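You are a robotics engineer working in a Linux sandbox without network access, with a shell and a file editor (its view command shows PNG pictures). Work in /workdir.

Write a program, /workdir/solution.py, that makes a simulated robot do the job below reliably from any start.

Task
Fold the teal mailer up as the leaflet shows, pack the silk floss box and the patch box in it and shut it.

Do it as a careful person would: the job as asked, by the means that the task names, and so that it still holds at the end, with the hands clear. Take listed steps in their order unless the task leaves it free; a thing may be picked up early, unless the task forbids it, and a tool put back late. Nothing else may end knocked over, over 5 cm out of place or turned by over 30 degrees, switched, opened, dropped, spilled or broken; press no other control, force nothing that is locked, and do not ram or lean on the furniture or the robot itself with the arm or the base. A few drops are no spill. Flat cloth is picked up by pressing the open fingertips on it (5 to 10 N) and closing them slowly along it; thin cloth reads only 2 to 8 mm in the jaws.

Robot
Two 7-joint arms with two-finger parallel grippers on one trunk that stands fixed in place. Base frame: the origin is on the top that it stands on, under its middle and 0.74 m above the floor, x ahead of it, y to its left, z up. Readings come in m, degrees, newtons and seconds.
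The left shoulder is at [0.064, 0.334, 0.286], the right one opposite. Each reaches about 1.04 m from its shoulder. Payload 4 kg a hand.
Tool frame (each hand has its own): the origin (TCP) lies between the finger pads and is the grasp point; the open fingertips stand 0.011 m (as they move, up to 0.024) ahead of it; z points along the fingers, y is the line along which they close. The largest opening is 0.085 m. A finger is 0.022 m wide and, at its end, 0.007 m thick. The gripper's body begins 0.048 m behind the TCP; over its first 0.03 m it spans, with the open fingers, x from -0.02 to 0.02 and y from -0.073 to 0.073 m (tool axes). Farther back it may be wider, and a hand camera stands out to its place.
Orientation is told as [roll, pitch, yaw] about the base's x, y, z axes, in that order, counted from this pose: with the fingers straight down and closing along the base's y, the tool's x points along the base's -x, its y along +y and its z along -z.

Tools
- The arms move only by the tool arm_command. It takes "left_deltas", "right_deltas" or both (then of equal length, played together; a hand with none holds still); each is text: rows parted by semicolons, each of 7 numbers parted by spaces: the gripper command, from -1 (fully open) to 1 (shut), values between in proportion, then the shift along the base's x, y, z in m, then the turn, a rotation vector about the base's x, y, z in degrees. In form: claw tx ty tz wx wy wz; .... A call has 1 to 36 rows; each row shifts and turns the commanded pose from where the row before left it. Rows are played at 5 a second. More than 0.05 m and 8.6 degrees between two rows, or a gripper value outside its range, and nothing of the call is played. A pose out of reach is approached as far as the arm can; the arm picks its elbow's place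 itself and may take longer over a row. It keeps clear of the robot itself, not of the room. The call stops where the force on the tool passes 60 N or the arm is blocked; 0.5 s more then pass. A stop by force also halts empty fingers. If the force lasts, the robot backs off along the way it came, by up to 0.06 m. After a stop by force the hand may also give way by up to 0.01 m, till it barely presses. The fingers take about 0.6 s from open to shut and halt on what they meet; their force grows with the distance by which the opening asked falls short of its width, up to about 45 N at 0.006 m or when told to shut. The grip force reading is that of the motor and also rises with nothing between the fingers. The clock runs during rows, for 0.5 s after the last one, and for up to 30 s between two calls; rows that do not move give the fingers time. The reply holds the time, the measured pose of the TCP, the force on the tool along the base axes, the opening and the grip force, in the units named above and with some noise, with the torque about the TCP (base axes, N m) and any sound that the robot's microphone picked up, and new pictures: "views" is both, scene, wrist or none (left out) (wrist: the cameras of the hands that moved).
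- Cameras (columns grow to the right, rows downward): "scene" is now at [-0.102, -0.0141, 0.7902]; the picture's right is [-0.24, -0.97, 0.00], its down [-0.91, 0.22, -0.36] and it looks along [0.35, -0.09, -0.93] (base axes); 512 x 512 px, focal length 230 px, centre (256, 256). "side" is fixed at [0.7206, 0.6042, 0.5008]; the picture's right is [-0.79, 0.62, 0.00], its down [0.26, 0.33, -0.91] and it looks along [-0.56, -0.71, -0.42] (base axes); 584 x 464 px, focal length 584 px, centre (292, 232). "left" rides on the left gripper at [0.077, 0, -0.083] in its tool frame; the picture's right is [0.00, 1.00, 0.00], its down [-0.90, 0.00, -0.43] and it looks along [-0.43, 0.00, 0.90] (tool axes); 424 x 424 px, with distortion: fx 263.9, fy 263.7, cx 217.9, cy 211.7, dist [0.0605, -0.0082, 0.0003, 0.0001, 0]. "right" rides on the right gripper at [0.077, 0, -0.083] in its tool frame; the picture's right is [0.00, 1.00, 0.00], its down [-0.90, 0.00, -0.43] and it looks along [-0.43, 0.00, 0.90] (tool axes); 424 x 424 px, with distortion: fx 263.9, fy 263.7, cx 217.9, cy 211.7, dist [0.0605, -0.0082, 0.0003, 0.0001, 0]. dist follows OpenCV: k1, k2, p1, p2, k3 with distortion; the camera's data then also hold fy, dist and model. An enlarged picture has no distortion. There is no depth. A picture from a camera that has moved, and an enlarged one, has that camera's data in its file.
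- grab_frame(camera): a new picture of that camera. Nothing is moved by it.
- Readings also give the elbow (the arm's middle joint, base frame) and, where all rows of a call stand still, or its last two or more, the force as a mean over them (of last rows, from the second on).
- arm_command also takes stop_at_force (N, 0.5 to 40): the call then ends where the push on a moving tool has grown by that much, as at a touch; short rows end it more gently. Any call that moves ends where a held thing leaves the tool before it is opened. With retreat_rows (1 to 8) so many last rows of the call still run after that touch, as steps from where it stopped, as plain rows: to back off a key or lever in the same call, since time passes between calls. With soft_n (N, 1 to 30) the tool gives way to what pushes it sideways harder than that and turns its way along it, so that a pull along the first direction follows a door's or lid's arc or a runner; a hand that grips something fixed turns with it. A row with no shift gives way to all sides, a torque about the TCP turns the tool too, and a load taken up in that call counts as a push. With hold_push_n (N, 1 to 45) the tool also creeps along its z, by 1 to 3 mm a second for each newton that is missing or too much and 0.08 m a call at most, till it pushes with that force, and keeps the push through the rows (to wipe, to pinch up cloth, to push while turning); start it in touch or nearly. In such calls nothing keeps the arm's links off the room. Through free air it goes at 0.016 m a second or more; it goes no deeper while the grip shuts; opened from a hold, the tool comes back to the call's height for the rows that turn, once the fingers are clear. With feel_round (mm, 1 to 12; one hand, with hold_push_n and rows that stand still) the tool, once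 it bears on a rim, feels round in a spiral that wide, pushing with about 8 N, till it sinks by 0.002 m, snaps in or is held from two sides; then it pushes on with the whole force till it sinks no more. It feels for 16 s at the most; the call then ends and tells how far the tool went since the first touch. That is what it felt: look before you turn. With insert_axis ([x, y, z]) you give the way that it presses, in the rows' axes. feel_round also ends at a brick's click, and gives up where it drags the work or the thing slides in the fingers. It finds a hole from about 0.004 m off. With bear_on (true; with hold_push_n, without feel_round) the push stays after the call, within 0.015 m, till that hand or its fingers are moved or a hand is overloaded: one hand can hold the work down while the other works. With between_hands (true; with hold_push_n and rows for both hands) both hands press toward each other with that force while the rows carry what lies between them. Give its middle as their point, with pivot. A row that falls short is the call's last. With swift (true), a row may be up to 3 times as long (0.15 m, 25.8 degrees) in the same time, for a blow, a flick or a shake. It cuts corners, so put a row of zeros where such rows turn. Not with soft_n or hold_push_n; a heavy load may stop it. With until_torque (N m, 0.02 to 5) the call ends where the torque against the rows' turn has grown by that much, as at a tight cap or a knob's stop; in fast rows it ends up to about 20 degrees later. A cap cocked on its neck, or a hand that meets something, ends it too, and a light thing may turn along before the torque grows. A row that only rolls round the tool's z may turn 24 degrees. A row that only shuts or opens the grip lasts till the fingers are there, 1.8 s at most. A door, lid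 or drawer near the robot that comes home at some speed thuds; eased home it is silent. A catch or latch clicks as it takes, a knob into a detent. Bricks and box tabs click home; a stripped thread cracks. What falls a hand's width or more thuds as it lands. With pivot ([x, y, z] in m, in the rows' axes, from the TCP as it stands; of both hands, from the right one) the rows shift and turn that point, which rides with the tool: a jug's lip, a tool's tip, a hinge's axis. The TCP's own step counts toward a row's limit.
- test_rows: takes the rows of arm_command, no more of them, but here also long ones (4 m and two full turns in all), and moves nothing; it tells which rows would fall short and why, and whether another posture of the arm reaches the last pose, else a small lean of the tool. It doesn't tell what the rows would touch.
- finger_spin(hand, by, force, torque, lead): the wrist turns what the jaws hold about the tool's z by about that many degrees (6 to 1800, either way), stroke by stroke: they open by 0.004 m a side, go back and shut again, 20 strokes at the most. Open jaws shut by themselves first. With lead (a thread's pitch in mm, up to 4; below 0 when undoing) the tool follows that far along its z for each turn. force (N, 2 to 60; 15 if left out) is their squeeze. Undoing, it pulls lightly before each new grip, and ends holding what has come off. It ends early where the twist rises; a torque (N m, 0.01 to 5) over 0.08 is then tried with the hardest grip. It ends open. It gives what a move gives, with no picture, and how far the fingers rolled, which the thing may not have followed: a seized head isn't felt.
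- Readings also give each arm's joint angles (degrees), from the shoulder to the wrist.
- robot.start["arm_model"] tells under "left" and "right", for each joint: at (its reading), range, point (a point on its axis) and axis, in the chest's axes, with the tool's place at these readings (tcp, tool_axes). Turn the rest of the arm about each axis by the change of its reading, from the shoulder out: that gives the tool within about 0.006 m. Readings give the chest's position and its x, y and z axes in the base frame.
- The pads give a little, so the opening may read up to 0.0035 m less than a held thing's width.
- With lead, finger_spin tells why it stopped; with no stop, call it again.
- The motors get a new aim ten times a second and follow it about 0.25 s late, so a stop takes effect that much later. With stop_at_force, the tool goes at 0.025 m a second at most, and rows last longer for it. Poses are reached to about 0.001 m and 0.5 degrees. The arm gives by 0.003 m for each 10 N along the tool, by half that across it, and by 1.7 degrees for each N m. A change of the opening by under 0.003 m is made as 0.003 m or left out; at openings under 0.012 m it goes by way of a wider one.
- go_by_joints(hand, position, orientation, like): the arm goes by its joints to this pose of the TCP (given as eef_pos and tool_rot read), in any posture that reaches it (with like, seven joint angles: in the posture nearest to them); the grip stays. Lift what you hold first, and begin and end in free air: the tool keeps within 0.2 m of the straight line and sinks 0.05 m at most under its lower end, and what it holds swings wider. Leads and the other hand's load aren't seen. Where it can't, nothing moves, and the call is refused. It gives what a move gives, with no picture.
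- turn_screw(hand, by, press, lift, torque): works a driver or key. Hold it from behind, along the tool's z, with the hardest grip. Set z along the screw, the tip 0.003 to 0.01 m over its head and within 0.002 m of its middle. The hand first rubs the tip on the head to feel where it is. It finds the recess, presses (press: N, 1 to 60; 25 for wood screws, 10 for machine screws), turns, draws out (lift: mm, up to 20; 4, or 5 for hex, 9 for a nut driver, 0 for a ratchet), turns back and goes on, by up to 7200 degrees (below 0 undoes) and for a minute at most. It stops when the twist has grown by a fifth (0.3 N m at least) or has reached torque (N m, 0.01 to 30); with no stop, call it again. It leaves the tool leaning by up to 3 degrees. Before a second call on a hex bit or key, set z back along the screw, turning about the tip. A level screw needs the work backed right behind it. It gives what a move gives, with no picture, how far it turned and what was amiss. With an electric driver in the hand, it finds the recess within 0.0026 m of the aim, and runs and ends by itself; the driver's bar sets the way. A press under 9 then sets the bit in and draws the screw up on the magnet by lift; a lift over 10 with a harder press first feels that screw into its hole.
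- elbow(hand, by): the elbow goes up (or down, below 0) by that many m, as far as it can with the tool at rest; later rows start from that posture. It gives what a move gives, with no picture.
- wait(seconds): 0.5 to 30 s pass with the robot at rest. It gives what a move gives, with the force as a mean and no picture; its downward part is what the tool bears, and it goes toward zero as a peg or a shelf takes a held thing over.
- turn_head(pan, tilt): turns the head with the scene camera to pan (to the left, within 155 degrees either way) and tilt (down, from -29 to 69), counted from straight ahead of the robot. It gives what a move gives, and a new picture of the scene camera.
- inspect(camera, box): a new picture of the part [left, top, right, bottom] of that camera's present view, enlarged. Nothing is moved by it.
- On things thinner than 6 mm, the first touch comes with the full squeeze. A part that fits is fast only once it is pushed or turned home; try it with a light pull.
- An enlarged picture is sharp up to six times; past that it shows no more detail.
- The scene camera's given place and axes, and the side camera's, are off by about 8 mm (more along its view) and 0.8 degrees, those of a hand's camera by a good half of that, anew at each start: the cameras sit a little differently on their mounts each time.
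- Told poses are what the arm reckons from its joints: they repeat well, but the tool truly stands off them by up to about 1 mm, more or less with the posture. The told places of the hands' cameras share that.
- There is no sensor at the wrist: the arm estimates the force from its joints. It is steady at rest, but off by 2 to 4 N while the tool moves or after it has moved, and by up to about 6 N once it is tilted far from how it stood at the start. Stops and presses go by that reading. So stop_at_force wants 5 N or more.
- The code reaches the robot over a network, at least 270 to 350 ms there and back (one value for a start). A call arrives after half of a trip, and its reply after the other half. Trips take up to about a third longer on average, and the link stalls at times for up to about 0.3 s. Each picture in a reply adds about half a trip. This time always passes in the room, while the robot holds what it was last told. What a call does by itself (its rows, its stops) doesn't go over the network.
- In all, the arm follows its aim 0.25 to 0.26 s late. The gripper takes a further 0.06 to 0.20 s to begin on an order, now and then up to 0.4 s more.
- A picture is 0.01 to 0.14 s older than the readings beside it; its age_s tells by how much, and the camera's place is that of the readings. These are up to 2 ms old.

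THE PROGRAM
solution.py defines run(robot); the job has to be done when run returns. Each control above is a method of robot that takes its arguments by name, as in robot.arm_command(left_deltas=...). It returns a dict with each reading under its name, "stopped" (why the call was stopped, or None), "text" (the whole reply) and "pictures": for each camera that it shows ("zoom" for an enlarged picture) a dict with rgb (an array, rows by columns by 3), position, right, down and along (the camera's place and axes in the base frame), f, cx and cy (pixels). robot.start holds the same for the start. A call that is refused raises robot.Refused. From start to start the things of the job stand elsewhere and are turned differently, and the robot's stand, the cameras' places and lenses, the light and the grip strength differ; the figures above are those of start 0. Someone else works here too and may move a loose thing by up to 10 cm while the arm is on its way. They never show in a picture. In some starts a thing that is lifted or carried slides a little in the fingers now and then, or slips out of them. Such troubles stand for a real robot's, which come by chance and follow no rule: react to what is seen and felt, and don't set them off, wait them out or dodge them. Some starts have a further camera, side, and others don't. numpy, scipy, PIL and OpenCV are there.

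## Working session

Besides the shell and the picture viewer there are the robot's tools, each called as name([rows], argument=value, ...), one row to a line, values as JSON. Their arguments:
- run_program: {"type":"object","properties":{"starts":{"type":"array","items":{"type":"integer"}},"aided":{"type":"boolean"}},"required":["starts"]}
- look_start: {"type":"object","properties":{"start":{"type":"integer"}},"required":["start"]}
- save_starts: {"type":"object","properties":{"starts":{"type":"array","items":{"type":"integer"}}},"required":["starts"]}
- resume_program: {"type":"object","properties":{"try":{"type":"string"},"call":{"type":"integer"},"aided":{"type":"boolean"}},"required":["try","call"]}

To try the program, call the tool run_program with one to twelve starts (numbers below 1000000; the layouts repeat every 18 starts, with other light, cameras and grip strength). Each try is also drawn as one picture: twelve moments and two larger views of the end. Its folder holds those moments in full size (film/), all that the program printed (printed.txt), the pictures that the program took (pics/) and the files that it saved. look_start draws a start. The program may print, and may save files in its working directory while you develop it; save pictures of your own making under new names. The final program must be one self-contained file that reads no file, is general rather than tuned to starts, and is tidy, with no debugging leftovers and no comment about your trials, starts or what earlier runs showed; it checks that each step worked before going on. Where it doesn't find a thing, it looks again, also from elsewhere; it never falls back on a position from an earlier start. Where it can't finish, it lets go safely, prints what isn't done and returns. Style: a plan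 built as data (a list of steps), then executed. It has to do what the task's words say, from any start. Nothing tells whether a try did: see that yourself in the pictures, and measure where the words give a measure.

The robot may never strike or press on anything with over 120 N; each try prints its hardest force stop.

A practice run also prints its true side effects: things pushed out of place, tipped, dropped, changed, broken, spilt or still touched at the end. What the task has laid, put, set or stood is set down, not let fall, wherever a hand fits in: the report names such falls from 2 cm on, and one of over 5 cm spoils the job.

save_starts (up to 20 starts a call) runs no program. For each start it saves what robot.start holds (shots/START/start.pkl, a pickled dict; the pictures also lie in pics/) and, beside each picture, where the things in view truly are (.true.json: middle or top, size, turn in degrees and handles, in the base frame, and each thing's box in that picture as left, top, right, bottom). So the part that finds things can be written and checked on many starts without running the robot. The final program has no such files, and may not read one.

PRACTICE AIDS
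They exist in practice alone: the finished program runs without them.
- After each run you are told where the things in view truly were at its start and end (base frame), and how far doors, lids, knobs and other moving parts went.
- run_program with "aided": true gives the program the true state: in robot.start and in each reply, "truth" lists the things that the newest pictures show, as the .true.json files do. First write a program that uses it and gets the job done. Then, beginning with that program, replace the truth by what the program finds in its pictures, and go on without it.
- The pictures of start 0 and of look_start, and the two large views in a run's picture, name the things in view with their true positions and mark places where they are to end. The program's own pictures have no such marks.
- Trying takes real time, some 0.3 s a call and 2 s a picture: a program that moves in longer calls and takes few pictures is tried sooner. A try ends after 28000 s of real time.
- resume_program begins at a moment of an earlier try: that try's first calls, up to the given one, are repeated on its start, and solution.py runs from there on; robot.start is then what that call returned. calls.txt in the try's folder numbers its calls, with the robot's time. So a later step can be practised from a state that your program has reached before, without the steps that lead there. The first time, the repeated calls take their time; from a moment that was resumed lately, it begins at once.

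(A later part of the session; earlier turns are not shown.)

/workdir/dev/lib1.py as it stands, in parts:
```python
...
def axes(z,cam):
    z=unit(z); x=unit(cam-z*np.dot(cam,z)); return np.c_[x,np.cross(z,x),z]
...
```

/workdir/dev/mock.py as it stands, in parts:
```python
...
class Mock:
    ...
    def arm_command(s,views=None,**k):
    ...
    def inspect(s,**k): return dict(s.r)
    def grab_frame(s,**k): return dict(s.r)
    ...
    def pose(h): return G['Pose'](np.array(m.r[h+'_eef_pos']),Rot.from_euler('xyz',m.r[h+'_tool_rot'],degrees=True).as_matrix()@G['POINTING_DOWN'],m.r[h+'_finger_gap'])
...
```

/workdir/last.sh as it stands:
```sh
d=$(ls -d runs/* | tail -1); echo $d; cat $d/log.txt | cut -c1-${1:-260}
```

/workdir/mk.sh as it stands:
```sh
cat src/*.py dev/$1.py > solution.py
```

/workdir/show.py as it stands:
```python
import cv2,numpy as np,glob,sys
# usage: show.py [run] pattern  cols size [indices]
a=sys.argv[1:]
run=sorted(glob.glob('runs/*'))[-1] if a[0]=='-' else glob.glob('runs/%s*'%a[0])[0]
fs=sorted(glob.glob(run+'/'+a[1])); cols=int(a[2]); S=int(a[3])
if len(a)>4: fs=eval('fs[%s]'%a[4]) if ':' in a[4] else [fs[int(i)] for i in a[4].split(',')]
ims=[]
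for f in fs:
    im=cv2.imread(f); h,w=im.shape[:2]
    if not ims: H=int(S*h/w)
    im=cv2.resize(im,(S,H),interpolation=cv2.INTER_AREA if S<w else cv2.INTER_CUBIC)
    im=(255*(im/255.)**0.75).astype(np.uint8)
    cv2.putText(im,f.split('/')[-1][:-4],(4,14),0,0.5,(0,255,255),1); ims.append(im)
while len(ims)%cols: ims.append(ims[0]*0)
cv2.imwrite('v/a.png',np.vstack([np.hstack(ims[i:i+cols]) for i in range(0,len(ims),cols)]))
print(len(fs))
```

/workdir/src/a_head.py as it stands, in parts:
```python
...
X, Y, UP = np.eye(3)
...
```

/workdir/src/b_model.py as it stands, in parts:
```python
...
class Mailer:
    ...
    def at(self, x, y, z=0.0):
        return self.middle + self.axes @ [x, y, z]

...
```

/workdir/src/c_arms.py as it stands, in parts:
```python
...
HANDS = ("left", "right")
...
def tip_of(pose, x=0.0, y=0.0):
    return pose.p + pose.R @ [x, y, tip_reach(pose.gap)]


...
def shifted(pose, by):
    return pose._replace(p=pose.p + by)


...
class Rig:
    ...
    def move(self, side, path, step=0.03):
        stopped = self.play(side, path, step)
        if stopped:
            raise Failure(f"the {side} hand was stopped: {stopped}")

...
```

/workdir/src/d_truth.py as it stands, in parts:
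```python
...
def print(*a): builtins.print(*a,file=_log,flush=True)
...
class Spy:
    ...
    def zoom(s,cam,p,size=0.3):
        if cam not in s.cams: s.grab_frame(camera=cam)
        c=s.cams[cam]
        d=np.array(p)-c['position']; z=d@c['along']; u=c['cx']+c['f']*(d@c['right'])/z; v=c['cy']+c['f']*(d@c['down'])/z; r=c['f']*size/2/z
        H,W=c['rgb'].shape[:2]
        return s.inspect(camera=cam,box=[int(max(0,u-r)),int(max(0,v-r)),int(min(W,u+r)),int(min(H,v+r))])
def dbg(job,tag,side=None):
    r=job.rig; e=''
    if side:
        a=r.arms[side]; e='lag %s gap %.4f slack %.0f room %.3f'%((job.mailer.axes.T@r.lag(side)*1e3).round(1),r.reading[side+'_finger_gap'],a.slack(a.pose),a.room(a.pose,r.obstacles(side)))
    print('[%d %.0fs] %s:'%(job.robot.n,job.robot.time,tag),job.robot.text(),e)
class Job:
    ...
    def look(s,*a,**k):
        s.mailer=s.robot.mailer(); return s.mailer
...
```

```bash
cd /workdir && sh last.sh 300
```

```text
runs/053_start9
[1 310s] start: front=65.4 back=63.6 fe+=-13.0 fe-=89.2 be-=89.2 o-=89.5 t-=69.9 i-=108.6 | [0.177, 0.03, 0.002] 116  
[3 314s] lean 0 x 0.0800 z 0.006 g 0.013 F [1. 1. 1.] grip 0: front=65.4 back=63.6 fe+=-13.0 fe-=89.2 be-=89.2 o-=89.5 t-=70.0 i-=108.5 | [0.177, 0.03, 0.002] 116  lag [-0.2  0.2 -0.5] gap 0.0127 slack 6 room 0.007
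[4 315s] lean 0 x 0.0815 z 0.006 g 0.013 F [2. 1. 1.] grip 0: front=65.4 back=63.6 fe+=-13.0 fe-=89.2 be-=89.2 o-=89.5 t-=70.0 i-=108.5 | [0.177, 0.03, 0.002] 116  lag [ 1.   0.4 -0.5] gap 0.0127 slack 6 room 0.008
[5 316s] lean 0 x 0.0830 z 0.006 g 0.013 F [6. 1. 1.] grip 2: front=65.4 back=63.6 fe+=-13.0 fe-=89.1 be-=89.2 o-=89.5 t-=69.9 i-=108.7 | [0.177, 0.03, 0.002] 116  lag [ 1.5  0.5 -0.5] gap 0.0132 slack 6 room 0.010
[6 318s] lean 0 x 0.0845 z 0.006 g 0.013 F [5. 0. 0.] grip 1: front=65.4 back=63.6 fe+=-13.0 fe-=89.2 be-=89.2 o-=89.6 t-=71.2 i-=108.9 | [0.177, 0.029, 0.002] 116  lag [ 1.6  0.2 -0.4] gap 0.0132 slack 6 room 0.011
[7 319s] lean 0 x 0.0860 z 0.006 g 0.013 F [ 8.  0. -1.] grip 3: front=65.4 back=63.6 fe+=-13.0 fe-=89.2 be-=89.2 o-=89.6 t-=71.3 i-=108.9 | [0.177, 0.029, 0.002] 116  lag [ 2.6  0.2 -0.4] gap 0.0135 slack 5 room 0.012
0
[8 320s] open: front=65.4 back=63.6 fe+=-13.0 fe-=89.1 be-=89.1 o-=89.4 t-=72.4 i-=106.5 | [0.177, 0.029, 0.002] 116  lag [ 0.  -0.2  0. ] gap 0.0305 slack 6 room 0.010
[10 328s] wait: front=65.4 back=63.6 fe+=-13.0 fe-=89.1 be-=89.1 o-=89.4 t-=73.5 i-=105.5 | [0.177, 0.029, 0.002] 116  
[11 334s] wait: front=65.4 back=63.6 fe+=-12.9 fe-=89.1 be-=89.1 o-=89.3 t-=73.8 i-=105.2 | [0.177, 0.029, 0.002] 116  
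```

```bash
cd /workdir && sh mk.sh e13
```

```text
(no output)
```

resume_program(try="053_start9", call=145, aided=true)

```text
start 9: the program ran to its end; ended at 347 s after 13 calls; force stops 0; side effects: gift mailer is still touched; picture: runs/054_start9/film.png
truly, at the start (base frame, m): teal mailer middle [0.107, 0.148, 0.002], turned -175.0 degrees; silk floss box middle [0.166, -0.272, 0.008], turned -117.0 degrees; teal mailer inside top [0.107, 0.144, 0.003], turned -175.0 degrees; patch box middle [0.184, 0.39, 0.008], turned -107.0 degrees; teal mailer left inner wall middle [0.281, 0.162, 0.002], turned to -0.0 degrees (shut 90.0, open 0.0); teal mailer left wall top middle [0.25, 0.159, 0.002], turned to -0.0 degrees (shut 90.0, open 0.0); teal mailer left back ear middle [0.213, 0.082, 0.002], turned to 0.0 degrees (shut 90.0, open 0.0); teal mailer left outer wall middle [0.219, 0.157, 0.002], turned to -0.0 degrees (shut 90.0, open 0.0); teal mailer left lid wing middle [0.211, 0.006, 0.002], turned to 0.0 degrees (shut 90.0, open 0.0); teal mailer left front ear middle [0.201, 0.23, 0.002], turned to -0.0 degrees (shut 90.0, open 0.0); teal mailer back wall middle [0.113, 0.072, 0.002], turned to -0.0 degrees (shut 90.0, open 0.0)
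truly, at the end (base frame, m): teal mailer middle [0.178, 0.029, 0.002], turned 116.0 degrees; silk floss box middle [0.166, -0.272, 0.008], turned -117.0 degrees; teal mailer inside top [0.174, 0.027, 0.003], turned 116.0 degrees; patch box middle [0.184, 0.39, 0.008], turned -107.0 degrees; teal mailer left wall top middle [0.213, -0.044, 0.059], turned to 89.5 degrees (shut 90.0, open 0.0); teal mailer right front ear middle [0.191, 0.146, 0.024], turned to -12.9 degrees (shut 90.0, open 0.0); teal mailer front wall middle [0.231, 0.055, 0.027], turned to 65.4 degrees (shut 90.0, open 0.0); teal mailer right outer wall middle [0.129, 0.13, 0.002], turned to 0.7 degrees (shut 90.0, open 0.0); teal mailer left inner wall middle [0.211, -0.04, 0.031], turned to 89.8 degrees (shut 90.0, open 0.0); teal mailer left outer wall middle [0.214, -0.046, 0.03], turned to 89.0 degrees (shut 90.0, open 0.0); teal mailer left front ear middle [0.249, -0.026, 0.035], turned to 88.9 degrees (shut 90.0, open 0.0); teal mailer right back ear middle [0.08, 0.093, 0.026], turned to -0.8 degrees (shut 90.0, open 0.0); teal mailer left back ear middle [0.176, -0.061, 0.035], turned to 88.9 degrees (shut 90.0, open 0.0); teal mailer back wall middle [0.123, 0.003, 0.027], turned to 63.6 degrees (shut 90.0, open 0.0); teal mailer right wall top middle [0.115, 0.158, 0.002], turned to -0.1 degrees (shut 90.0, open 0.0); teal mailer left lid wing middle [0.134, -0.095, 0.094], turned to 0.3 degrees (shut 90.0, open 0.0)
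truly, parts that move: teal mailer left inner wall turns from 90 (shut) to 0 (open) degrees: -0 at the start, -0 to 108.9 on the way, 89.8 at the end; teal mailer left wall top turns from 90 (shut) to 0 (open) degrees: -0 at the start, -0 to 90.4 on the way, 89.5 at the end; teal mailer left back ear turns from 90 (shut) to 0 (open) degrees: 0 at the start, 0 to 89.2 on the way, 88.9 at the end; teal mailer left outer wall turns from 90 (shut) to 0 (open) degrees: -0 at the start, -0 to 89.6 on the way, 89 at the end; teal mailer left lid wing turns from 90 (shut) to 0 (open) degrees: 0 at the start, 0 to 0.3 on the way, 0.3 at the end; teal mailer left front ear turns from 90 (shut) to 0 (open) degrees: -0 at the start, -0 to 89.2 on the way, 88.9 at the end; teal mailer back wall turns from 90 (shut) to 0 (open) degrees: -0 at the start, -0 to 63.6 on the way, 63.6 at the end; teal mailer right front ear turns from 90 (shut) to 0 (open) degrees: -13 at the start, -13 to -12.9 on the way, -12.9 at the end
```

```bash
cd /workdir && sh last.sh 300
```

```text
runs/054_start9
[1 322s] start: front=65.4 back=63.6 fe+=-13.0 fe-=89.1 be-=89.1 o-=89.4 t-=73.0 i-=106.0 | [0.177, 0.029, 0.002] 116  
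[2 324s] x 0.079 z 0.075 g 0.000 F [-1. -0. -1.] grip 33: front=65.4 back=63.6 fe+=-13.0 fe-=89.1 be-=89.1 o-=89.4 t-=73.1 i-=105.8 | [0.177, 0.029, 0.002] 116  lag [-0.2 -0.2  0.1] gap 0.0000 slack 28 room 0.005
[3 326s] x 0.079 z 0.064 g 0.000 F [-1. -2. -0.] grip 33: front=65.4 back=63.6 fe+=-13.0 fe-=89.1 be-=89.1 o-=89.4 t-=73.3 i-=105.7 | [0.177, 0.029, 0.002] 116  lag [ 0.4 -0.4 -0.4] gap 0.0000 slack 27 room 0.003
[4 327s] x 0.079 z 0.061 g 0.000 F [-1. -2.  1.] grip 30: front=65.4 back=63.6 fe+=-13.0 fe-=89.0 be-=89.0 o-=89.3 t-=74.4 i-=104.6 | [0.177, 0.029, 0.002] 116  lag [ 0.2 -0.4 -0.4] gap 0.0000 slack 27 room 0.003
   ! 5 ['heard: click']
[5 328s] x 0.079 z 0.059 g 0.000 F [-1. -1.  3.] grip 31: front=65.4 back=63.6 fe+=-13.0 fe-=89.0 be-=88.9 o-=89.1 t-=80.9 i-=98.3 | [0.177, 0.029, 0.002] 116  lag [ 0.5 -0.5  1. ] gap 0.0000 slack 27 room 0.003
[6 330s] x 0.079 z 0.057 g 0.000 F [-0. -1.  7.] grip 30: front=65.4 back=63.6 fe+=-13.0 fe-=88.9 be-=88.9 o-=89.1 t-=80.9 i-=98.3 | [0.177, 0.029, 0.002] 116  lag [ 0.5 -0.4  2.8] gap 0.0000 slack 27 room 0.002
[7 331s] x 0.079 z 0.055 g 0.000 F [-0. -0. 12.] grip 30: front=65.4 back=63.6 fe+=-13.0 fe-=88.9 be-=88.9 o-=89.0 t-=84.4 i-=94.8 | [0.177, 0.029, 0.002] 116  lag [ 0.7 -0.4  4.3] gap 0.0000 slack 26 room 0.001
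[8 332s] x 0.079 z 0.052 g 0.000 F [-1.  0. 18.] grip 30: front=65.4 back=63.6 fe+=-12.9 fe-=89.0 be-=88.9 o-=89.1 t-=89.8 i-=89.5 | [0.177, 0.029, 0.002] 116  lag [ 0.8 -0.2  7. ] gap 0.0000 slack 26 room -0.000
[9 333s] x 0.079 z 0.049 g 0.000 F [-2.  2. 26.] grip 30: front=65.4 back=63.6 fe+=-12.9 fe-=89.0 be-=88.9 o-=89.1 t-=90.4 i-=88.9 | [0.178, 0.029, 0.002] 116  lag [ 0.9 -0.2  9.8] gap 0.0000 slack 26 room -0.001
[10 334s] end: front=65.4 back=63.6 fe+=-12.9 fe-=88.9 be-=88.9 o-=89.0 t-=89.5 i-=89.8 | [0.178, 0.029, 0.002] 116  
[11 340s] wait: front=65.4 back=63.6 fe+=-12.9 fe-=88.9 be-=88.9 o-=89.0 t-=89.5 i-=89.8 | [0.178, 0.029, 0.002] 116  
[12 346s] wait: front=65.4 back=63.6 fe+=-12.9 fe-=88.9 be-=88.9 o-=89.0 t-=89.5 i-=89.8 | [0.178, 0.029, 0.002] 116  
[13 346s] end: front=65.4 back=63.6 fe+=-12.9 fe-=88.9 be-=88.9 o-=89.0 t-=89.5 i-=89.8 | [0.178, 0.029, 0.002] 116  
```

```bash
cd /workdir && cat > solution.py <<'E'
import time, os
def run(robot):
    t=time.time()
    for i in range(4):
        robot.arm_command(left_deltas="; ".join(["-1 0 0 0.001 0 0 0"]*30),views="none")
    t1=time.time()
    for i in range(3): robot.grab_frame(camera='left')
    t2=time.time()
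    for i in range(3): robot.inspect(camera='scene',box=[100,100,300,300])
    t3=time.time()
    c=time.process_time(); s=0
    for i in range(5000000): s+=i
    print(t%10000,t1-t,t2-t1,t3-t2,time.process_time()-c,os.cpu_count())
E
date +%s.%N
```

```text
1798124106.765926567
```

run_program(starts=[0,1,2,3,4,5], aided=true)

```text
start 0: the program ran to its end; ended at 31 s after 10 calls; force stops 0; side effects: none; picture: runs/055_start0/film.png
truly, at the start (base frame, m): teal mailer middle [0.137, -0.084, 0.002], turned 110.0 degrees; silk floss box middle [0.19, -0.372, 0.008], turned -155.0 degrees; teal mailer inside top [0.134, -0.085, 0.003], turned 110.0 degrees; patch box middle [0.172, 0.259, 0.008], turned 173.0 degrees; teal mailer front wall middle [0.208, -0.058, 0.002], turned to 0.0 degrees (shut 90.0, open 0.0); teal mailer left front ear middle [0.242, -0.152, 0.002], turned to -0.0 degrees (shut 90.0, open 0.0); teal mailer right front ear middle [0.172, 0.036, 0.002], turned to -0.0 degrees (shut 90.0, open 0.0); teal mailer left outer wall middle [0.176, -0.189, 0.002], turned to -0.0 degrees (shut 90.0, open 0.0); teal mailer right outer wall middle [0.098, 0.021, 0.002], turned to -0.0 degrees (shut 90.0, open 0.0); teal mailer left wall top middle [0.187, -0.219, 0.002], turned to -0.0 degrees (shut 90.0, open 0.0); teal mailer right wall top middle [0.087, 0.051, 0.002], turned to -0.0 degrees (shut 90.0, open 0.0); teal mailer left inner wall middle [0.198, -0.248, 0.002], turned to -0.0 degrees (shut 90.0, open 0.0); teal mailer right inner wall middle [0.077, 0.08, 0.002], turned to -0.0 degrees (shut 90.0, open 0.0); teal mailer back wall middle [0.066, -0.11, 0.002], turned to -0.0 degrees (shut 90.0, open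 0.0); teal mailer left back ear middle [0.102, -0.204, 0.002], turned to 0.0 degrees (shut 90.0, open 0.0); teal mailer right back ear middle [0.033, -0.016, 0.002], turned to 0.0 degrees (shut 90.0, open 0.0)
truly, at the end (base frame, m): teal mailer middle [0.137, -0.084, 0.002], turned 110.0 degrees; silk floss box middle [0.19, -0.372, 0.008], turned -155.0 degrees; teal mailer inside top [0.134, -0.085, 0.003], turned 110.0 degrees; patch box middle [0.172, 0.259, 0.008], turned 173.0 degrees; teal mailer front wall middle [0.208, -0.058, 0.002], turned to 0.0 degrees (shut 90.0, open 0.0); teal mailer left front ear middle [0.242, -0.152, 0.002], turned to -0.0 degrees (shut 90.0, open 0.0); teal mailer right front ear middle [0.172, 0.036, 0.002], turned to -0.0 degrees (shut 90.0, open 0.0)
truly, parts that move: teal mailer front wall turns from 90 (shut) to 0 (open) degrees: 0 at the start, 0 to 0 on the way, 0 at the end; teal mailer left front ear turns from 90 (shut) to 0 (open) degrees: -0 at the start, -0 to -0 on the way, -0 at the end; teal mailer right front ear turns from 90 (shut) to 0 (open) degrees: -0 at the start, -0 to -0 on the way, -0 at the end; teal mailer left outer wall turns from 90 (shut) to 0 (open) degrees: -0 at the start, -0 to -0 on the way, -0 at the end; teal mailer right outer wall turns from 90 (shut) to 0 (open) degrees: -0 at the start, -0 to -0 on the way, -0 at the end; teal mailer left wall top turns from 90 (shut) to 0 (open) degrees: -0 at the start, -0 to -0 on the way, -0 at the end; teal mailer right wall top turns from 90 (shut) to 0 (open) degrees: -0 at the start, -0 to -0 on the way, -0 at the end; teal mailer left inner wall turns from 90 (shut) to 0 (open) degrees: -0 at the start, -0 to -0 on the way, -0 at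 the end
4121.073352098465 8.223479986190796 1.6935789585113525 1.5596086978912354 0.266981785 2

start 1: the program ran to its end; ended at 30 s after 10 calls; force stops 0; side effects: none; picture: runs/055_start1/film.png
truly, at the start (base frame, m): teal mailer middle [0.194, -0.116, 0.002], turned -154.0 degrees; silk floss box middle [0.138, -0.557, 0.008], turned 18.0 degrees; teal mailer inside top [0.196, -0.119, 0.003], turned -154.0 degrees; patch box middle [0.18, 0.09, 0.008], turned 57.0 degrees; teal mailer left inner wall middle [0.351, -0.039, 0.002], turned to -0.0 degrees (shut 90.0, open 0.0); teal mailer left wall top middle [0.323, -0.052, 0.002], turned to -0.0 degrees (shut 90.0, open 0.0); teal mailer left back ear middle [0.317, -0.138, 0.002], turned to 0.0 degrees (shut 90.0, open 0.0); teal mailer left lid wing middle [0.344, -0.21, 0.002], turned to 0.0 degrees (shut 90.0, open 0.0); teal mailer left outer wall middle [0.295, -0.066, 0.002], turned to -0.0 degrees (shut 90.0, open 0.0); teal mailer left front ear middle [0.252, -0.005, 0.002], turned to -0.0 degrees (shut 90.0, open 0.0); teal mailer back wall middle [0.228, -0.184, 0.002], turned to -0.0 degrees (shut 90.0, open 0.0); teal mailer lid middle [0.261, -0.251, 0.002], turned to -0.0 degrees (shut 90.0, open 0.0)
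truly, at the end (base frame, m): teal mailer middle [0.194, -0.116, 0.002], turned -154.0 degrees; silk floss box middle [0.138, -0.557, 0.008], turned 18.0 degrees; teal mailer inside top [0.196, -0.119, 0.003], turned -154.0 degrees; patch box middle [0.18, 0.09, 0.008], turned 57.0 degrees; teal mailer left inner wall middle [0.351, -0.039, 0.002], turned to -0.0 degrees (shut 90.0, open 0.0); teal mailer left wall top middle [0.323, -0.052, 0.002], turned to -0.0 degrees (shut 90.0, open 0.0)
truly, parts that move: teal mailer left inner wall turns from 90 (shut) to 0 (open) degrees: -0 at the start, -0 to -0 on the way, -0 at the end; teal mailer left wall top turns from 90 (shut) to 0 (open) degrees: -0 at the start, -0 to -0 on the way, -0 at the end; teal mailer left back ear turns from 90 (shut) to 0 (open) degrees: 0 at the start, 0 to 0 on the way, 0 at the end; teal mailer left lid wing turns from 90 (shut) to 0 (open) degrees: 0 at the start, 0 to 0 on the way, 0 at the end; teal mailer left outer wall turns from 90 (shut) to 0 (open) degrees: -0 at the start, -0 to -0 on the way, -0 at the end; teal mailer left front ear turns from 90 (shut) to 0 (open) degrees: -0 at the start, -0 to -0 on the way, -0 at the end; teal mailer back wall turns from 90 (shut) to 0 (open) degrees: -0 at the start, -0 to -0 on the way, -0 at the end; teal mailer lid turns from 90 (shut) to 0 (open) degrees: -0 at the start, -0 to -0 on the way, -0 at the end
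4121.137714624405 8.622452735900879 1.5200905799865723 1.4810898303985596 0.16131063399999998 2

start 2: the program ran to its end; ended at 31 s after 10 calls; force stops 0; side effects: none; picture: runs/055_start2/film.png
truly, at the start (base frame, m): teal mailer middle [0.136, -0.022, 0.002], turned 114.0 degrees; silk floss box middle [0.161, -0.281, 0.008], turned 93.0 degrees; teal mailer inside top [0.132, -0.024, 0.003], turned 114.0 degrees; patch box middle [0.183, 0.352, 0.008], turned 81.0 degrees; teal mailer right front ear middle [0.163, 0.1, 0.002], turned to -0.0 degrees (shut 90.0, open 0.0); teal mailer front wall middle [0.205, 0.009, 0.002], turned to 0.0 degrees (shut 90.0, open 0.0); teal mailer left front ear middle [0.245, -0.083, 0.002], turned to -0.0 degrees (shut 90.0, open 0.0); teal mailer left inner wall middle [0.208, -0.181, 0.002], turned to -0.0 degrees (shut 90.0, open 0.0); teal mailer left wall top middle [0.195, -0.153, 0.002], turned to -0.0 degrees (shut 90.0, open 0.0)
truly, at the end (base frame, m): teal mailer middle [0.136, -0.022, 0.002], turned 114.0 degrees; silk floss box middle [0.161, -0.281, 0.008], turned 93.0 degrees; teal mailer inside top [0.132, -0.024, 0.003], turned 114.0 degrees; patch box middle [0.183, 0.352, 0.008], turned 81.0 degrees; teal mailer left front ear middle [0.245, -0.083, 0.002], turned to -0.0 degrees (shut 90.0, open 0.0); teal mailer left inner wall middle [0.208, -0.181, 0.002], turned to -0.0 degrees (shut 90.0, open 0.0); teal mailer left wall top middle [0.195, -0.153, 0.002], turned to -0.0 degrees (shut 90.0, open 0.0)
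truly, parts that move: teal mailer right front ear turns from 90 (shut) to 0 (open) degrees: -0 at the start, -0 to -0 on the way, -0 at the end; teal mailer front wall turns from 90 (shut) to 0 (open) degrees: 0 at the start, 0 to 0 on the way, 0 at the end; teal mailer left front ear turns from 90 (shut) to 0 (open) degrees: -0 at the start, -0 to -0 on the way, -0 at the end; teal mailer left inner wall turns from 90 (shut) to 0 (open) degrees: -0 at the start, -0 to -0 on the way, -0 at the end; teal mailer left wall top turns from 90 (shut) to 0 (open) degrees: -0 at the start, -0 to -0 on the way, -0 at the end
4121.249584197998 8.515583753585815 1.685084581375122 1.4936420917510986 0.219614676 2

start 3: the program ran to its end; ended at 29 s after 10 calls; force stops 0; side effects: none; picture: runs/055_start3/film.png
truly, at the start (base frame, m): teal mailer middle [0.117, -0.149, 0.002], turned 155.0 degrees; silk floss box middle [0.142, 0.108, 0.008], turned 77.0 degrees; teal mailer inside top [0.115, -0.153, 0.003], turned 155.0 degrees; patch box middle [0.143, -0.681, 0.008], turned -105.0 degrees; ribbon reel middle [0.59, -0.102, 0.531], turned -85.0 degrees; ribbon reel middle [0.59, -0.279, 0.531], turned -90.0 degrees; mailer leaflet middle [0.485, -0.28, 0.133], turned -90.0 degrees; bead pot middle [0.573, 0.09, 0.031], turned -83.0 degrees; teal mailer left front ear middle [0.24, -0.125, 0.002], turned to -0.0 degrees (shut 90.0, open 0.0); teal mailer left inner wall middle [0.275, -0.224, 0.002], turned to -0.0 degrees (shut 90.0, open 0.0); teal mailer left wall top middle [0.247, -0.211, 0.002], turned to -0.0 degrees (shut 90.0, open 0.0); teal mailer left outer wall middle [0.218, -0.197, 0.002], turned to -0.0 degrees (shut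 90.0, open 0.0); sequin pot middle [0.568, 0.21, 0.031], turned -104.0 degrees
truly, at the end (base frame, m): teal mailer middle [0.117, -0.149, 0.002], turned 155.0 degrees; silk floss box middle [0.142, 0.108, 0.008], turned 77.0 degrees; teal mailer inside top [0.115, -0.153, 0.003], turned 155.0 degrees; patch box middle [0.143, -0.681, 0.008], turned -105.0 degrees; ribbon reel middle [0.59, -0.102, 0.531], turned -85.0 degrees; ribbon reel middle [0.59, 0.079, 0.531], turned -91.0 degrees; ribbon reel middle [0.59, -0.279, 0.531], turned -90.0 degrees; mailer leaflet middle [0.485, -0.28, 0.133], turned -90.0 degrees; ribbon reel middle [0.59, -0.471, 0.531], turned -96.0 degrees
truly, parts that move: teal mailer left front ear turns from 90 (shut) to 0 (open) degrees: -0 at the start, -0 to -0 on the way, -0 at the end; teal mailer left inner wall turns from 90 (shut) to 0 (open) degrees: -0 at the start, -0 to -0 on the way, -0 at the end; teal mailer left wall top turns from 90 (shut) to 0 (open) degrees: -0 at the start, -0 to -0 on the way, -0 at the end; teal mailer left outer wall turns from 90 (shut) to 0 (open) degrees: -0 at the start, -0 to -0 on the way, -0 at the end
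4135.088116168976 7.4245522022247314 1.4336779117584229 1.4686288833618164 0.25975389800000004 2

start 4: the program ran to its end; ended at 29 s after 10 calls; force stops 0; side effects: none; picture: runs/055_start4/film.png
truly, at the start (base frame, m): teal mailer middle [0.166, -0.089, 0.002], turned 97.0 degrees; silk floss box middle [0.177, -0.412, 0.008], turned -105.0 degrees; teal mailer inside top [0.162, -0.09, 0.003], turned 97.0 degrees; patch box middle [0.168, 0.343, 0.008], turned -126.0 degrees; teal mailer right front ear middle [0.227, 0.02, 0.002], turned to -0.0 degrees (shut 90.0, open 0.0); teal mailer front wall middle [0.241, -0.08, 0.002], turned to 0.0 degrees (shut 90.0, open 0.0)
truly, at the end (base frame, m): teal mailer middle [0.166, -0.089, 0.002], turned 97.0 degrees; silk floss box middle [0.177, -0.412, 0.008], turned -105.0 degrees; teal mailer inside top [0.162, -0.09, 0.003], turned 97.0 degrees; patch box middle [0.168, 0.343, 0.008], turned -126.0 degrees
truly, parts that move: teal mailer right front ear turns from 90 (shut) to 0 (open) degrees: -0 at the start, -0 to -0 on the way, -0 at the end; teal mailer front wall turns from 90 (shut) to 0 (open) degrees: 0 at the start, 0 to 0 on the way, 0 at the end
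4134.946203947067 7.437387466430664 1.4305684566497803 1.3566009998321533 0.165325505 2

start 5: the program ran to its end; ended at 30 s after 10 calls; force stops 0; side effects: none; picture: runs/055_start5/film.png
truly, at the start (base frame, m): teal mailer middle [0.117, 0.184, 0.002], turned 10.0 degrees; silk floss box middle [0.107, 0.622, 0.008], turned 160.0 degrees; teal mailer inside top [0.116, 0.188, 0.003], turned 10.0 degrees; patch box middle [0.063, -0.111, 0.008], turned 91.0 degrees; mailer leaflet middle [0.489, 0.185, 0.133], turned -88.0 degrees; ribbon reel middle [0.59, 0.029, 0.531], turned -96.0 degrees; teal mailer right front ear middle [0.229, 0.128, 0.002], turned to -0.0 degrees (shut 90.0, open 0.0); teal mailer right inner wall middle [0.289, 0.214, 0.002], turned to -0.0 degrees (shut 90.0, open 0.0); teal mailer right wall top middle [0.259, 0.208, 0.002], turned to -0.0 degrees (shut 90.0, open 0.0); teal mailer right outer wall middle [0.227, 0.203, 0.002], turned to -0.0 degrees (shut 90.0, open 0.0); ribbon reel middle [0.59, 0.221, 0.531], turned -90.0 degrees; teal mailer front wall middle [0.13, 0.109, 0.002], turned to 0.0 degrees (shut 90.0, open 0.0); teal mailer right back ear middle [0.203, 0.274, 0.002], turned to 0.0 degrees (shut 90.0, open 0.0); carded pouch middle [0.531, -0.282, 0.026], turned -87.0 degrees; teal mailer tuck flap middle [0.08, 0.402, 0.002], turned to -0.0 degrees (shut 90.0, open 0.0); carded pouch middle [0.531, -0.281, 0.009], turned -91.0 degrees
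truly, at the end (base frame, m): teal mailer middle [0.117, 0.184, 0.002], turned 10.0 degrees; silk floss box middle [0.107, 0.622, 0.008], turned 160.0 degrees; teal mailer inside top [0.116, 0.188, 0.003], turned 10.0 degrees; patch box middle [0.063, -0.111, 0.008], turned 91.0 degrees; mailer leaflet middle [0.489, 0.185, 0.133], turned -88.0 degrees; ribbon reel middle [0.59, 0.029, 0.531], turned -96.0 degrees; teal mailer right front ear middle [0.229, 0.128, 0.002], turned to -0.0 degrees (shut 90.0, open 0.0); teal mailer right inner wall middle [0.289, 0.214, 0.002], turned to -0.0 degrees (shut 90.0, open 0.0); teal mailer right wall top middle [0.259, 0.208, 0.002], turned to -0.0 degrees (shut 90.0, open 0.0); teal mailer right outer wall middle [0.227, 0.203, 0.002], turned to -0.0 degrees (shut 90.0, open 0.0); ribbon reel middle [0.59, 0.221, 0.531], turned -90.0 degrees; teal mailer front wall middle [0.13, 0.109, 0.002], turned to 0.0 degrees (shut 90.0, open 0.0); teal mailer right back ear middle [0.203, 0.274, 0.002], turned to 0.0 degrees (shut 90.0, open 0.0); carded pouch middle [0.531, -0.282, 0.026], turned -87.0 degrees; carded pouch middle [0.531, -0.281, 0.009], turned -91.0 degrees
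truly, parts that move: teal mailer right front ear turns from 90 (shut) to 0 (open) degrees: -0 at the start, -0 to -0 on the way, -0 at the end; teal mailer right inner wall turns from 90 (shut) to 0 (open) degrees: -0 at the start, -0 to -0 on the way, -0 at the end; teal mailer right wall top turns from 90 (shut) to 0 (open) degrees: -0 at the start, -0 to -0 on the way, -0 at the end; teal mailer right outer wall turns from 90 (shut) to 0 (open) degrees: -0 at the start, -0 to -0 on the way, -0 at the end; teal mailer front wall turns from 90 (shut) to 0 (open) degrees: 0 at the start, 0 to 0 on the way, 0 at the end; teal mailer right back ear turns from 90 (shut) to 0 (open) degrees: 0 at the start, 0 to 0 on the way, 0 at the end; teal mailer tuck flap turns from 90 (shut) to 0 (open) degrees: -0 at the start, -0 to -0 on the way, -0 at the end
4121.4398827552795 8.490132808685303 1.666919231414795 1.6696999073028564 0.182885913 2
```

```bash
cd /workdir && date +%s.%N; for d in $(ls -d runs/* | tail -6); do cat $d/printed.txt; done
```

```text
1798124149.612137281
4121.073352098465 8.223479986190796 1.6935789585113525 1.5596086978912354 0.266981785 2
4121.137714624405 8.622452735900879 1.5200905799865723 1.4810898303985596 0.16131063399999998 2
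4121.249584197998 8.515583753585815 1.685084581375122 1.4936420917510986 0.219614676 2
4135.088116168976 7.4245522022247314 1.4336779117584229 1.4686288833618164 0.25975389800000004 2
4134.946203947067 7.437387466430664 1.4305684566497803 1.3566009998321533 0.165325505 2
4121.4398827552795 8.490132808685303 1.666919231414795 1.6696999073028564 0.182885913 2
```

```bash
cd /workdir && cut -c1-250 runs/033_start9/log.txt; tail -18 runs/033_start9/calls.txt; tail -16 runs/033_start9/solution.py
```

```text
[1 133s] start: front=22 back=73 tuck=28 | [0.179, 0.027, 0.002] 116  
hold right [0.085 0.018 0.003] [ 0.  0. -1.] [0.9 0.4 0. ] work [ 0.035  -0.1231  0.0479] [-0.59  0.17 -0.79]
[6 155s] sweep: front=121 back=73 tuck=28? | [0.179, 0.027, 0.002] 116  lag [-0.5 -0.8  0.6] gap 0.0000 slack 40 room 0.012
[7 156s] sweep: front=134 back=73 tuck=28? | [0.179, 0.027, 0.002] 116  lag [-0.8 -1.   1.3] gap 0.0000 slack 39 room 0.006
[8 158s] sweep: front=142 back=73 tuck=28? fe+=-13 fe-=-13 | [0.179, 0.027, 0.002] 116  lag [-0.6 -2.5  4.7] gap 0.0000 slack 39 room 0.004
[9 159s] sweep: front=147 back=73 tuck=28? fe+=-28 fe-=-28 | [0.179, 0.027, 0.002] 116  lag [-0.9 -3.7  6.6] gap 0.0000 slack 39 room 0.003
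[13 165s] rest: front=82 back=73 tuck=28 fe+=-14 fe-=-14 | [0.179, 0.027, 0.002] 116  
55 127.3 s arm_command
56 130.7 s arm_command
57 131.9 s arm_command
58 133.4 s arm_command
59 133.7 s grab_frame
60 146.2 s arm_command
61 147.7 s arm_command
62 148.7 s arm_command
63 150.5 s arm_command
64 154.9 s arm_command
65 156.2 s arm_command
66 157.5 s arm_command
67 158.7 s arm_command
68 159.0 s inspect
69 162.4 s arm_command
70 163.8 s arm_command
71 165.3 s arm_command
72 165.6 s inspect
        touch = now.on(name, s * (EAR_X + 0.029), y, -CARD / 2)
        path.append(tip_at(touch - (first @ inward) * inward, R))
    return path


def run(robot):
    job=Job(robot); rig=job.rig; job.table_edge=0.28
    job.robot.grab_frame(camera='side'); m=job.look(); dbg(job,'start')
    for h in HANDS: rig.arms[h].pose=rig.arms[h].pose._replace(gap=0)
    side,path=with_holder(job,*front_wall_sweep(job,170)); n=len(path)
    rig.move(side,path[1:n-6],0.015); dbg(job,'sweep',side)
    for k in range(n-6,n,2):
        rig.move(side,path[k:k+2],0.008); dbg(job,'sweep',side)
    job.robot.zoom('side',m.at(0,0,0.05),0.5)
    rig.move(side,path[-2:8:-1],0.02); rig.withdraw(side,-0.02*m.y+0.05*UP); let_go(job,OTHER[side]); dbg(job,'rest')
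    job.robot.zoom('side',m.at(0,0,0.05),0.5)
```

```bash
cd /workdir && cat > dev/e19.py <<'E'
def run(robot):
    job=Job(robot); rig=job.rig; job.table_edge=0.28
    job.robot.grab_frame(camera='side'); m=job.look(); dbg(job,'start')
    for h in HANDS: rig.arms[h].pose=rig.arms[h].pose._replace(gap=0)
    side='left'; p0=rig.arms[side].pose; print(m.axes.T@(tip_of(p0)-m.middle))
    job.robot.wait(seconds=25); dbg(job,'held',side)
    away=shifted(p0,-0.05*m.y+0.015*UP)
    rig.move(side,[shifted(p0,-0.025*m.y+0.015*UP),away,away],0.01); dbg(job,'rest',side)
    rig.move(side,[shifted(p0,-0.025*m.y+0.015*UP),p0],0.01); dbg(job,'again',side)
    for d in (4,8,12,16):
        rig.move(side,[shifted(p0,-d*0.001*UP)]*2,0.004); dbg(job,'press %s'%(m.axes.T@rig.reading[side+'_contact_force']).round(),side)
    job.robot.zoom('side',m.at(0,-0.03,0.02),0.3)
    rig.move(side,[p0,shifted(p0,-0.025*m.y+0.015*UP),away,away],0.01); dbg(job,'rest',side)
E
sh mk.sh e19
```

```text
(no output)
```

resume_program(try="033_start9", call=67, aided=true)

```text
start 9: the program ran to its end; ended at 198 s after 10 calls; force stops 0; side effects: gift mailer is still touched; gift mailer right side is still touched; picture: runs/056_start9/film.png
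truly, at the start (base frame, m): teal mailer middle [0.107, 0.148, 0.002], turned -175.0 degrees; silk floss box middle [0.166, -0.272, 0.008], turned -117.0 degrees; teal mailer inside top [0.107, 0.144, 0.003], turned -175.0 degrees; patch box middle [0.184, 0.39, 0.008], turned -107.0 degrees; teal mailer left inner wall middle [0.281, 0.162, 0.002], turned to -0.0 degrees (shut 90.0, open 0.0); teal mailer left wall top middle [0.25, 0.159, 0.002], turned to -0.0 degrees (shut 90.0, open 0.0); teal mailer left back ear middle [0.213, 0.082, 0.002], turned to 0.0 degrees (shut 90.0, open 0.0); teal mailer left outer wall middle [0.219, 0.157, 0.002], turned to -0.0 degrees (shut 90.0, open 0.0); teal mailer left lid wing middle [0.211, 0.006, 0.002], turned to 0.0 degrees (shut 90.0, open 0.0); teal mailer left front ear middle [0.201, 0.23, 0.002], turned to -0.0 degrees (shut 90.0, open 0.0); teal mailer back wall middle [0.113, 0.072, 0.002], turned to -0.0 degrees (shut 90.0, open 0.0)
truly, at the end (base frame, m): teal mailer middle [0.175, 0.026, 0.002], turned 114.0 degrees; silk floss box middle [0.166, -0.272, 0.008], turned -117.0 degrees; teal mailer inside top [0.172, 0.024, 0.003], turned 114.0 degrees; patch box middle [0.184, 0.39, 0.008], turned -107.0 degrees; teal mailer right outer wall middle [0.129, 0.128, 0.002], turned to 0.3 degrees (shut 90.0, open 0.0); teal mailer right back ear middle [0.083, 0.094, 0.027], turned to -0.9 degrees (shut 90.0, open 0.0); teal mailer front wall middle [0.217, 0.044, 0.03], turned to 94.2 degrees (shut 90.0, open 0.0); teal mailer right wall top middle [0.116, 0.157, 0.002], turned to 0.0 degrees (shut 90.0, open 0.0); teal mailer right front ear middle [0.189, 0.137, 0.029], turned to -38.1 degrees (shut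 90.0, open 0.0); teal mailer back wall middle [0.124, 0.003, 0.029], turned to 72.8 degrees (shut 90.0, open 0.0); teal mailer right inner wall middle [0.104, 0.185, 0.002], turned to 0.0 degrees (shut 90.0, open 0.0); teal mailer right lid wing middle [0.067, 0.078, 0.1], turned to 0.4 degrees (shut 90.0, open 0.0); teal mailer left front ear middle [0.268, -0.038, 0.03], turned to -38.1 degrees (shut 90.0, open 0.0); teal mailer lid middle [0.105, -0.006, 0.1], turned to 0.8 degrees (shut 90.0, open 0.0); teal mailer left outer wall middle [0.222, -0.077, 0.002], turned to 0.2 degrees (shut 90.0, open 0.0); teal mailer tuck flap middle [0.098, -0.009, 0.169], turned to 27.8 degrees (shut 90.0, open 0.0)
truly, parts that move: teal mailer left inner wall turns from 90 (shut) to 0 (open) degrees: -0 at the start, -0 to 1 on the way, 0.5 at the end; teal mailer left wall top turns from 90 (shut) to 0 (open) degrees: -0 at the start, -0.8 to -0 on the way, -0.5 at the end; teal mailer left back ear turns from 90 (shut) to 0 (open) degrees: 0 at the start, -7.5 to 0.4 on the way, -0.9 at the end; teal mailer left outer wall turns from 90 (shut) to 0 (open) degrees: -0 at the start, -0.3 to 0.4 on the way, 0.2 at the end; teal mailer left lid wing turns from 90 (shut) to 0 (open) degrees: 0 at the start, 0 to 0.4 on the way, 0.3 at the end; teal mailer left front ear turns from 90 (shut) to 0 (open) degrees: -0 at the start, -75.1 to 0.7 on the way, -38.1 at the end; teal mailer back wall turns from 90 (shut) to 0 (open) degrees: -0 at the start, -0.1 to 140.2 on the way, 72.8 at the end; teal mailer front wall turns from 90 (shut) to 0 (open) degrees: 0 at the start, 0 to 160.1 on the way, 94.2 at the end
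```

```bash
cd /workdir && sh last.sh 300; python3 show.py - 'pics/*zoom.png' 1 600
```

```text
runs/056_start9
[1 159s] start: front=147.9 back=72.9 fe+=-30.5 fe-=-30.5 | [0.179, 0.027, 0.002] 116  
[ 0.0346 -0.02    0.0209]
[2 185s] held: front=150.9 back=72.9 fe+=-45.3 fe-=-45.3 | [0.178, 0.027, 0.002] 116  lag [0. 0. 0.] gap 0.0000 slack 39 room 0.005
[3 187s] rest: front=90.3 back=72.9 tuck=27.8 fe+=-23.8 fe-=-23.8 | [0.178, 0.027, 0.002] 116  lag [ 0.8  3.6 -6.7] gap 0.0000 slack 43 room 0.033
[4 189s] again: front=148.3 back=72.8 tuck=27.8? fe+=-34.0 fe-=-34.0 | [0.176, 0.026, 0.002] 114  lag [-0.2 -2.5 -3.4] gap 0.0000 slack 39 room 0.005
[5 191s] press [ -2. -11.  16.]: front=151.6 back=72.8 tuck=27.8? fe+=-47.2 fe-=-47.2 | [0.176, 0.026, 0.002] 114  lag [-0.4 -0.9 -0.8] gap 0.0000 slack 39 room 0.005
[6 192s] press [ -1. -10.  24.]: front=154.5 back=72.8 tuck=27.8? fe+=-56.7 fe-=-56.7 | [0.176, 0.025, 0.002] 114  lag [-0.3 -0.6  2. ] gap 0.0000 slack 39 room 0.006
[7 193s] press [  0. -10.  32.]: front=158.8 back=72.8 tuck=27.8? fe+=-70.4 fe-=-70.4 | [0.175, 0.025, 0.002] 114  lag [-0.4  0.2  4.8] gap 0.0000 slack 39 room 0.007
[8 194s] press [-1. -9. 41.]: front=160.0 back=72.8 tuck=27.8? fe+=-74.8 fe-=-74.8 | [0.175, 0.025, 0.002] 114  lag [-0.5  0.4  8.3] gap 0.0000 slack 39 room 0.009
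[10 197s] rest: front=94.2 back=72.8 tuck=27.8 fe+=-38.1 fe-=-38.1 | [0.175, 0.026, 0.002] 114  lag [ 0.5  3.6 -6.4] gap 0.0000 slack 43 room 0.033
1
```

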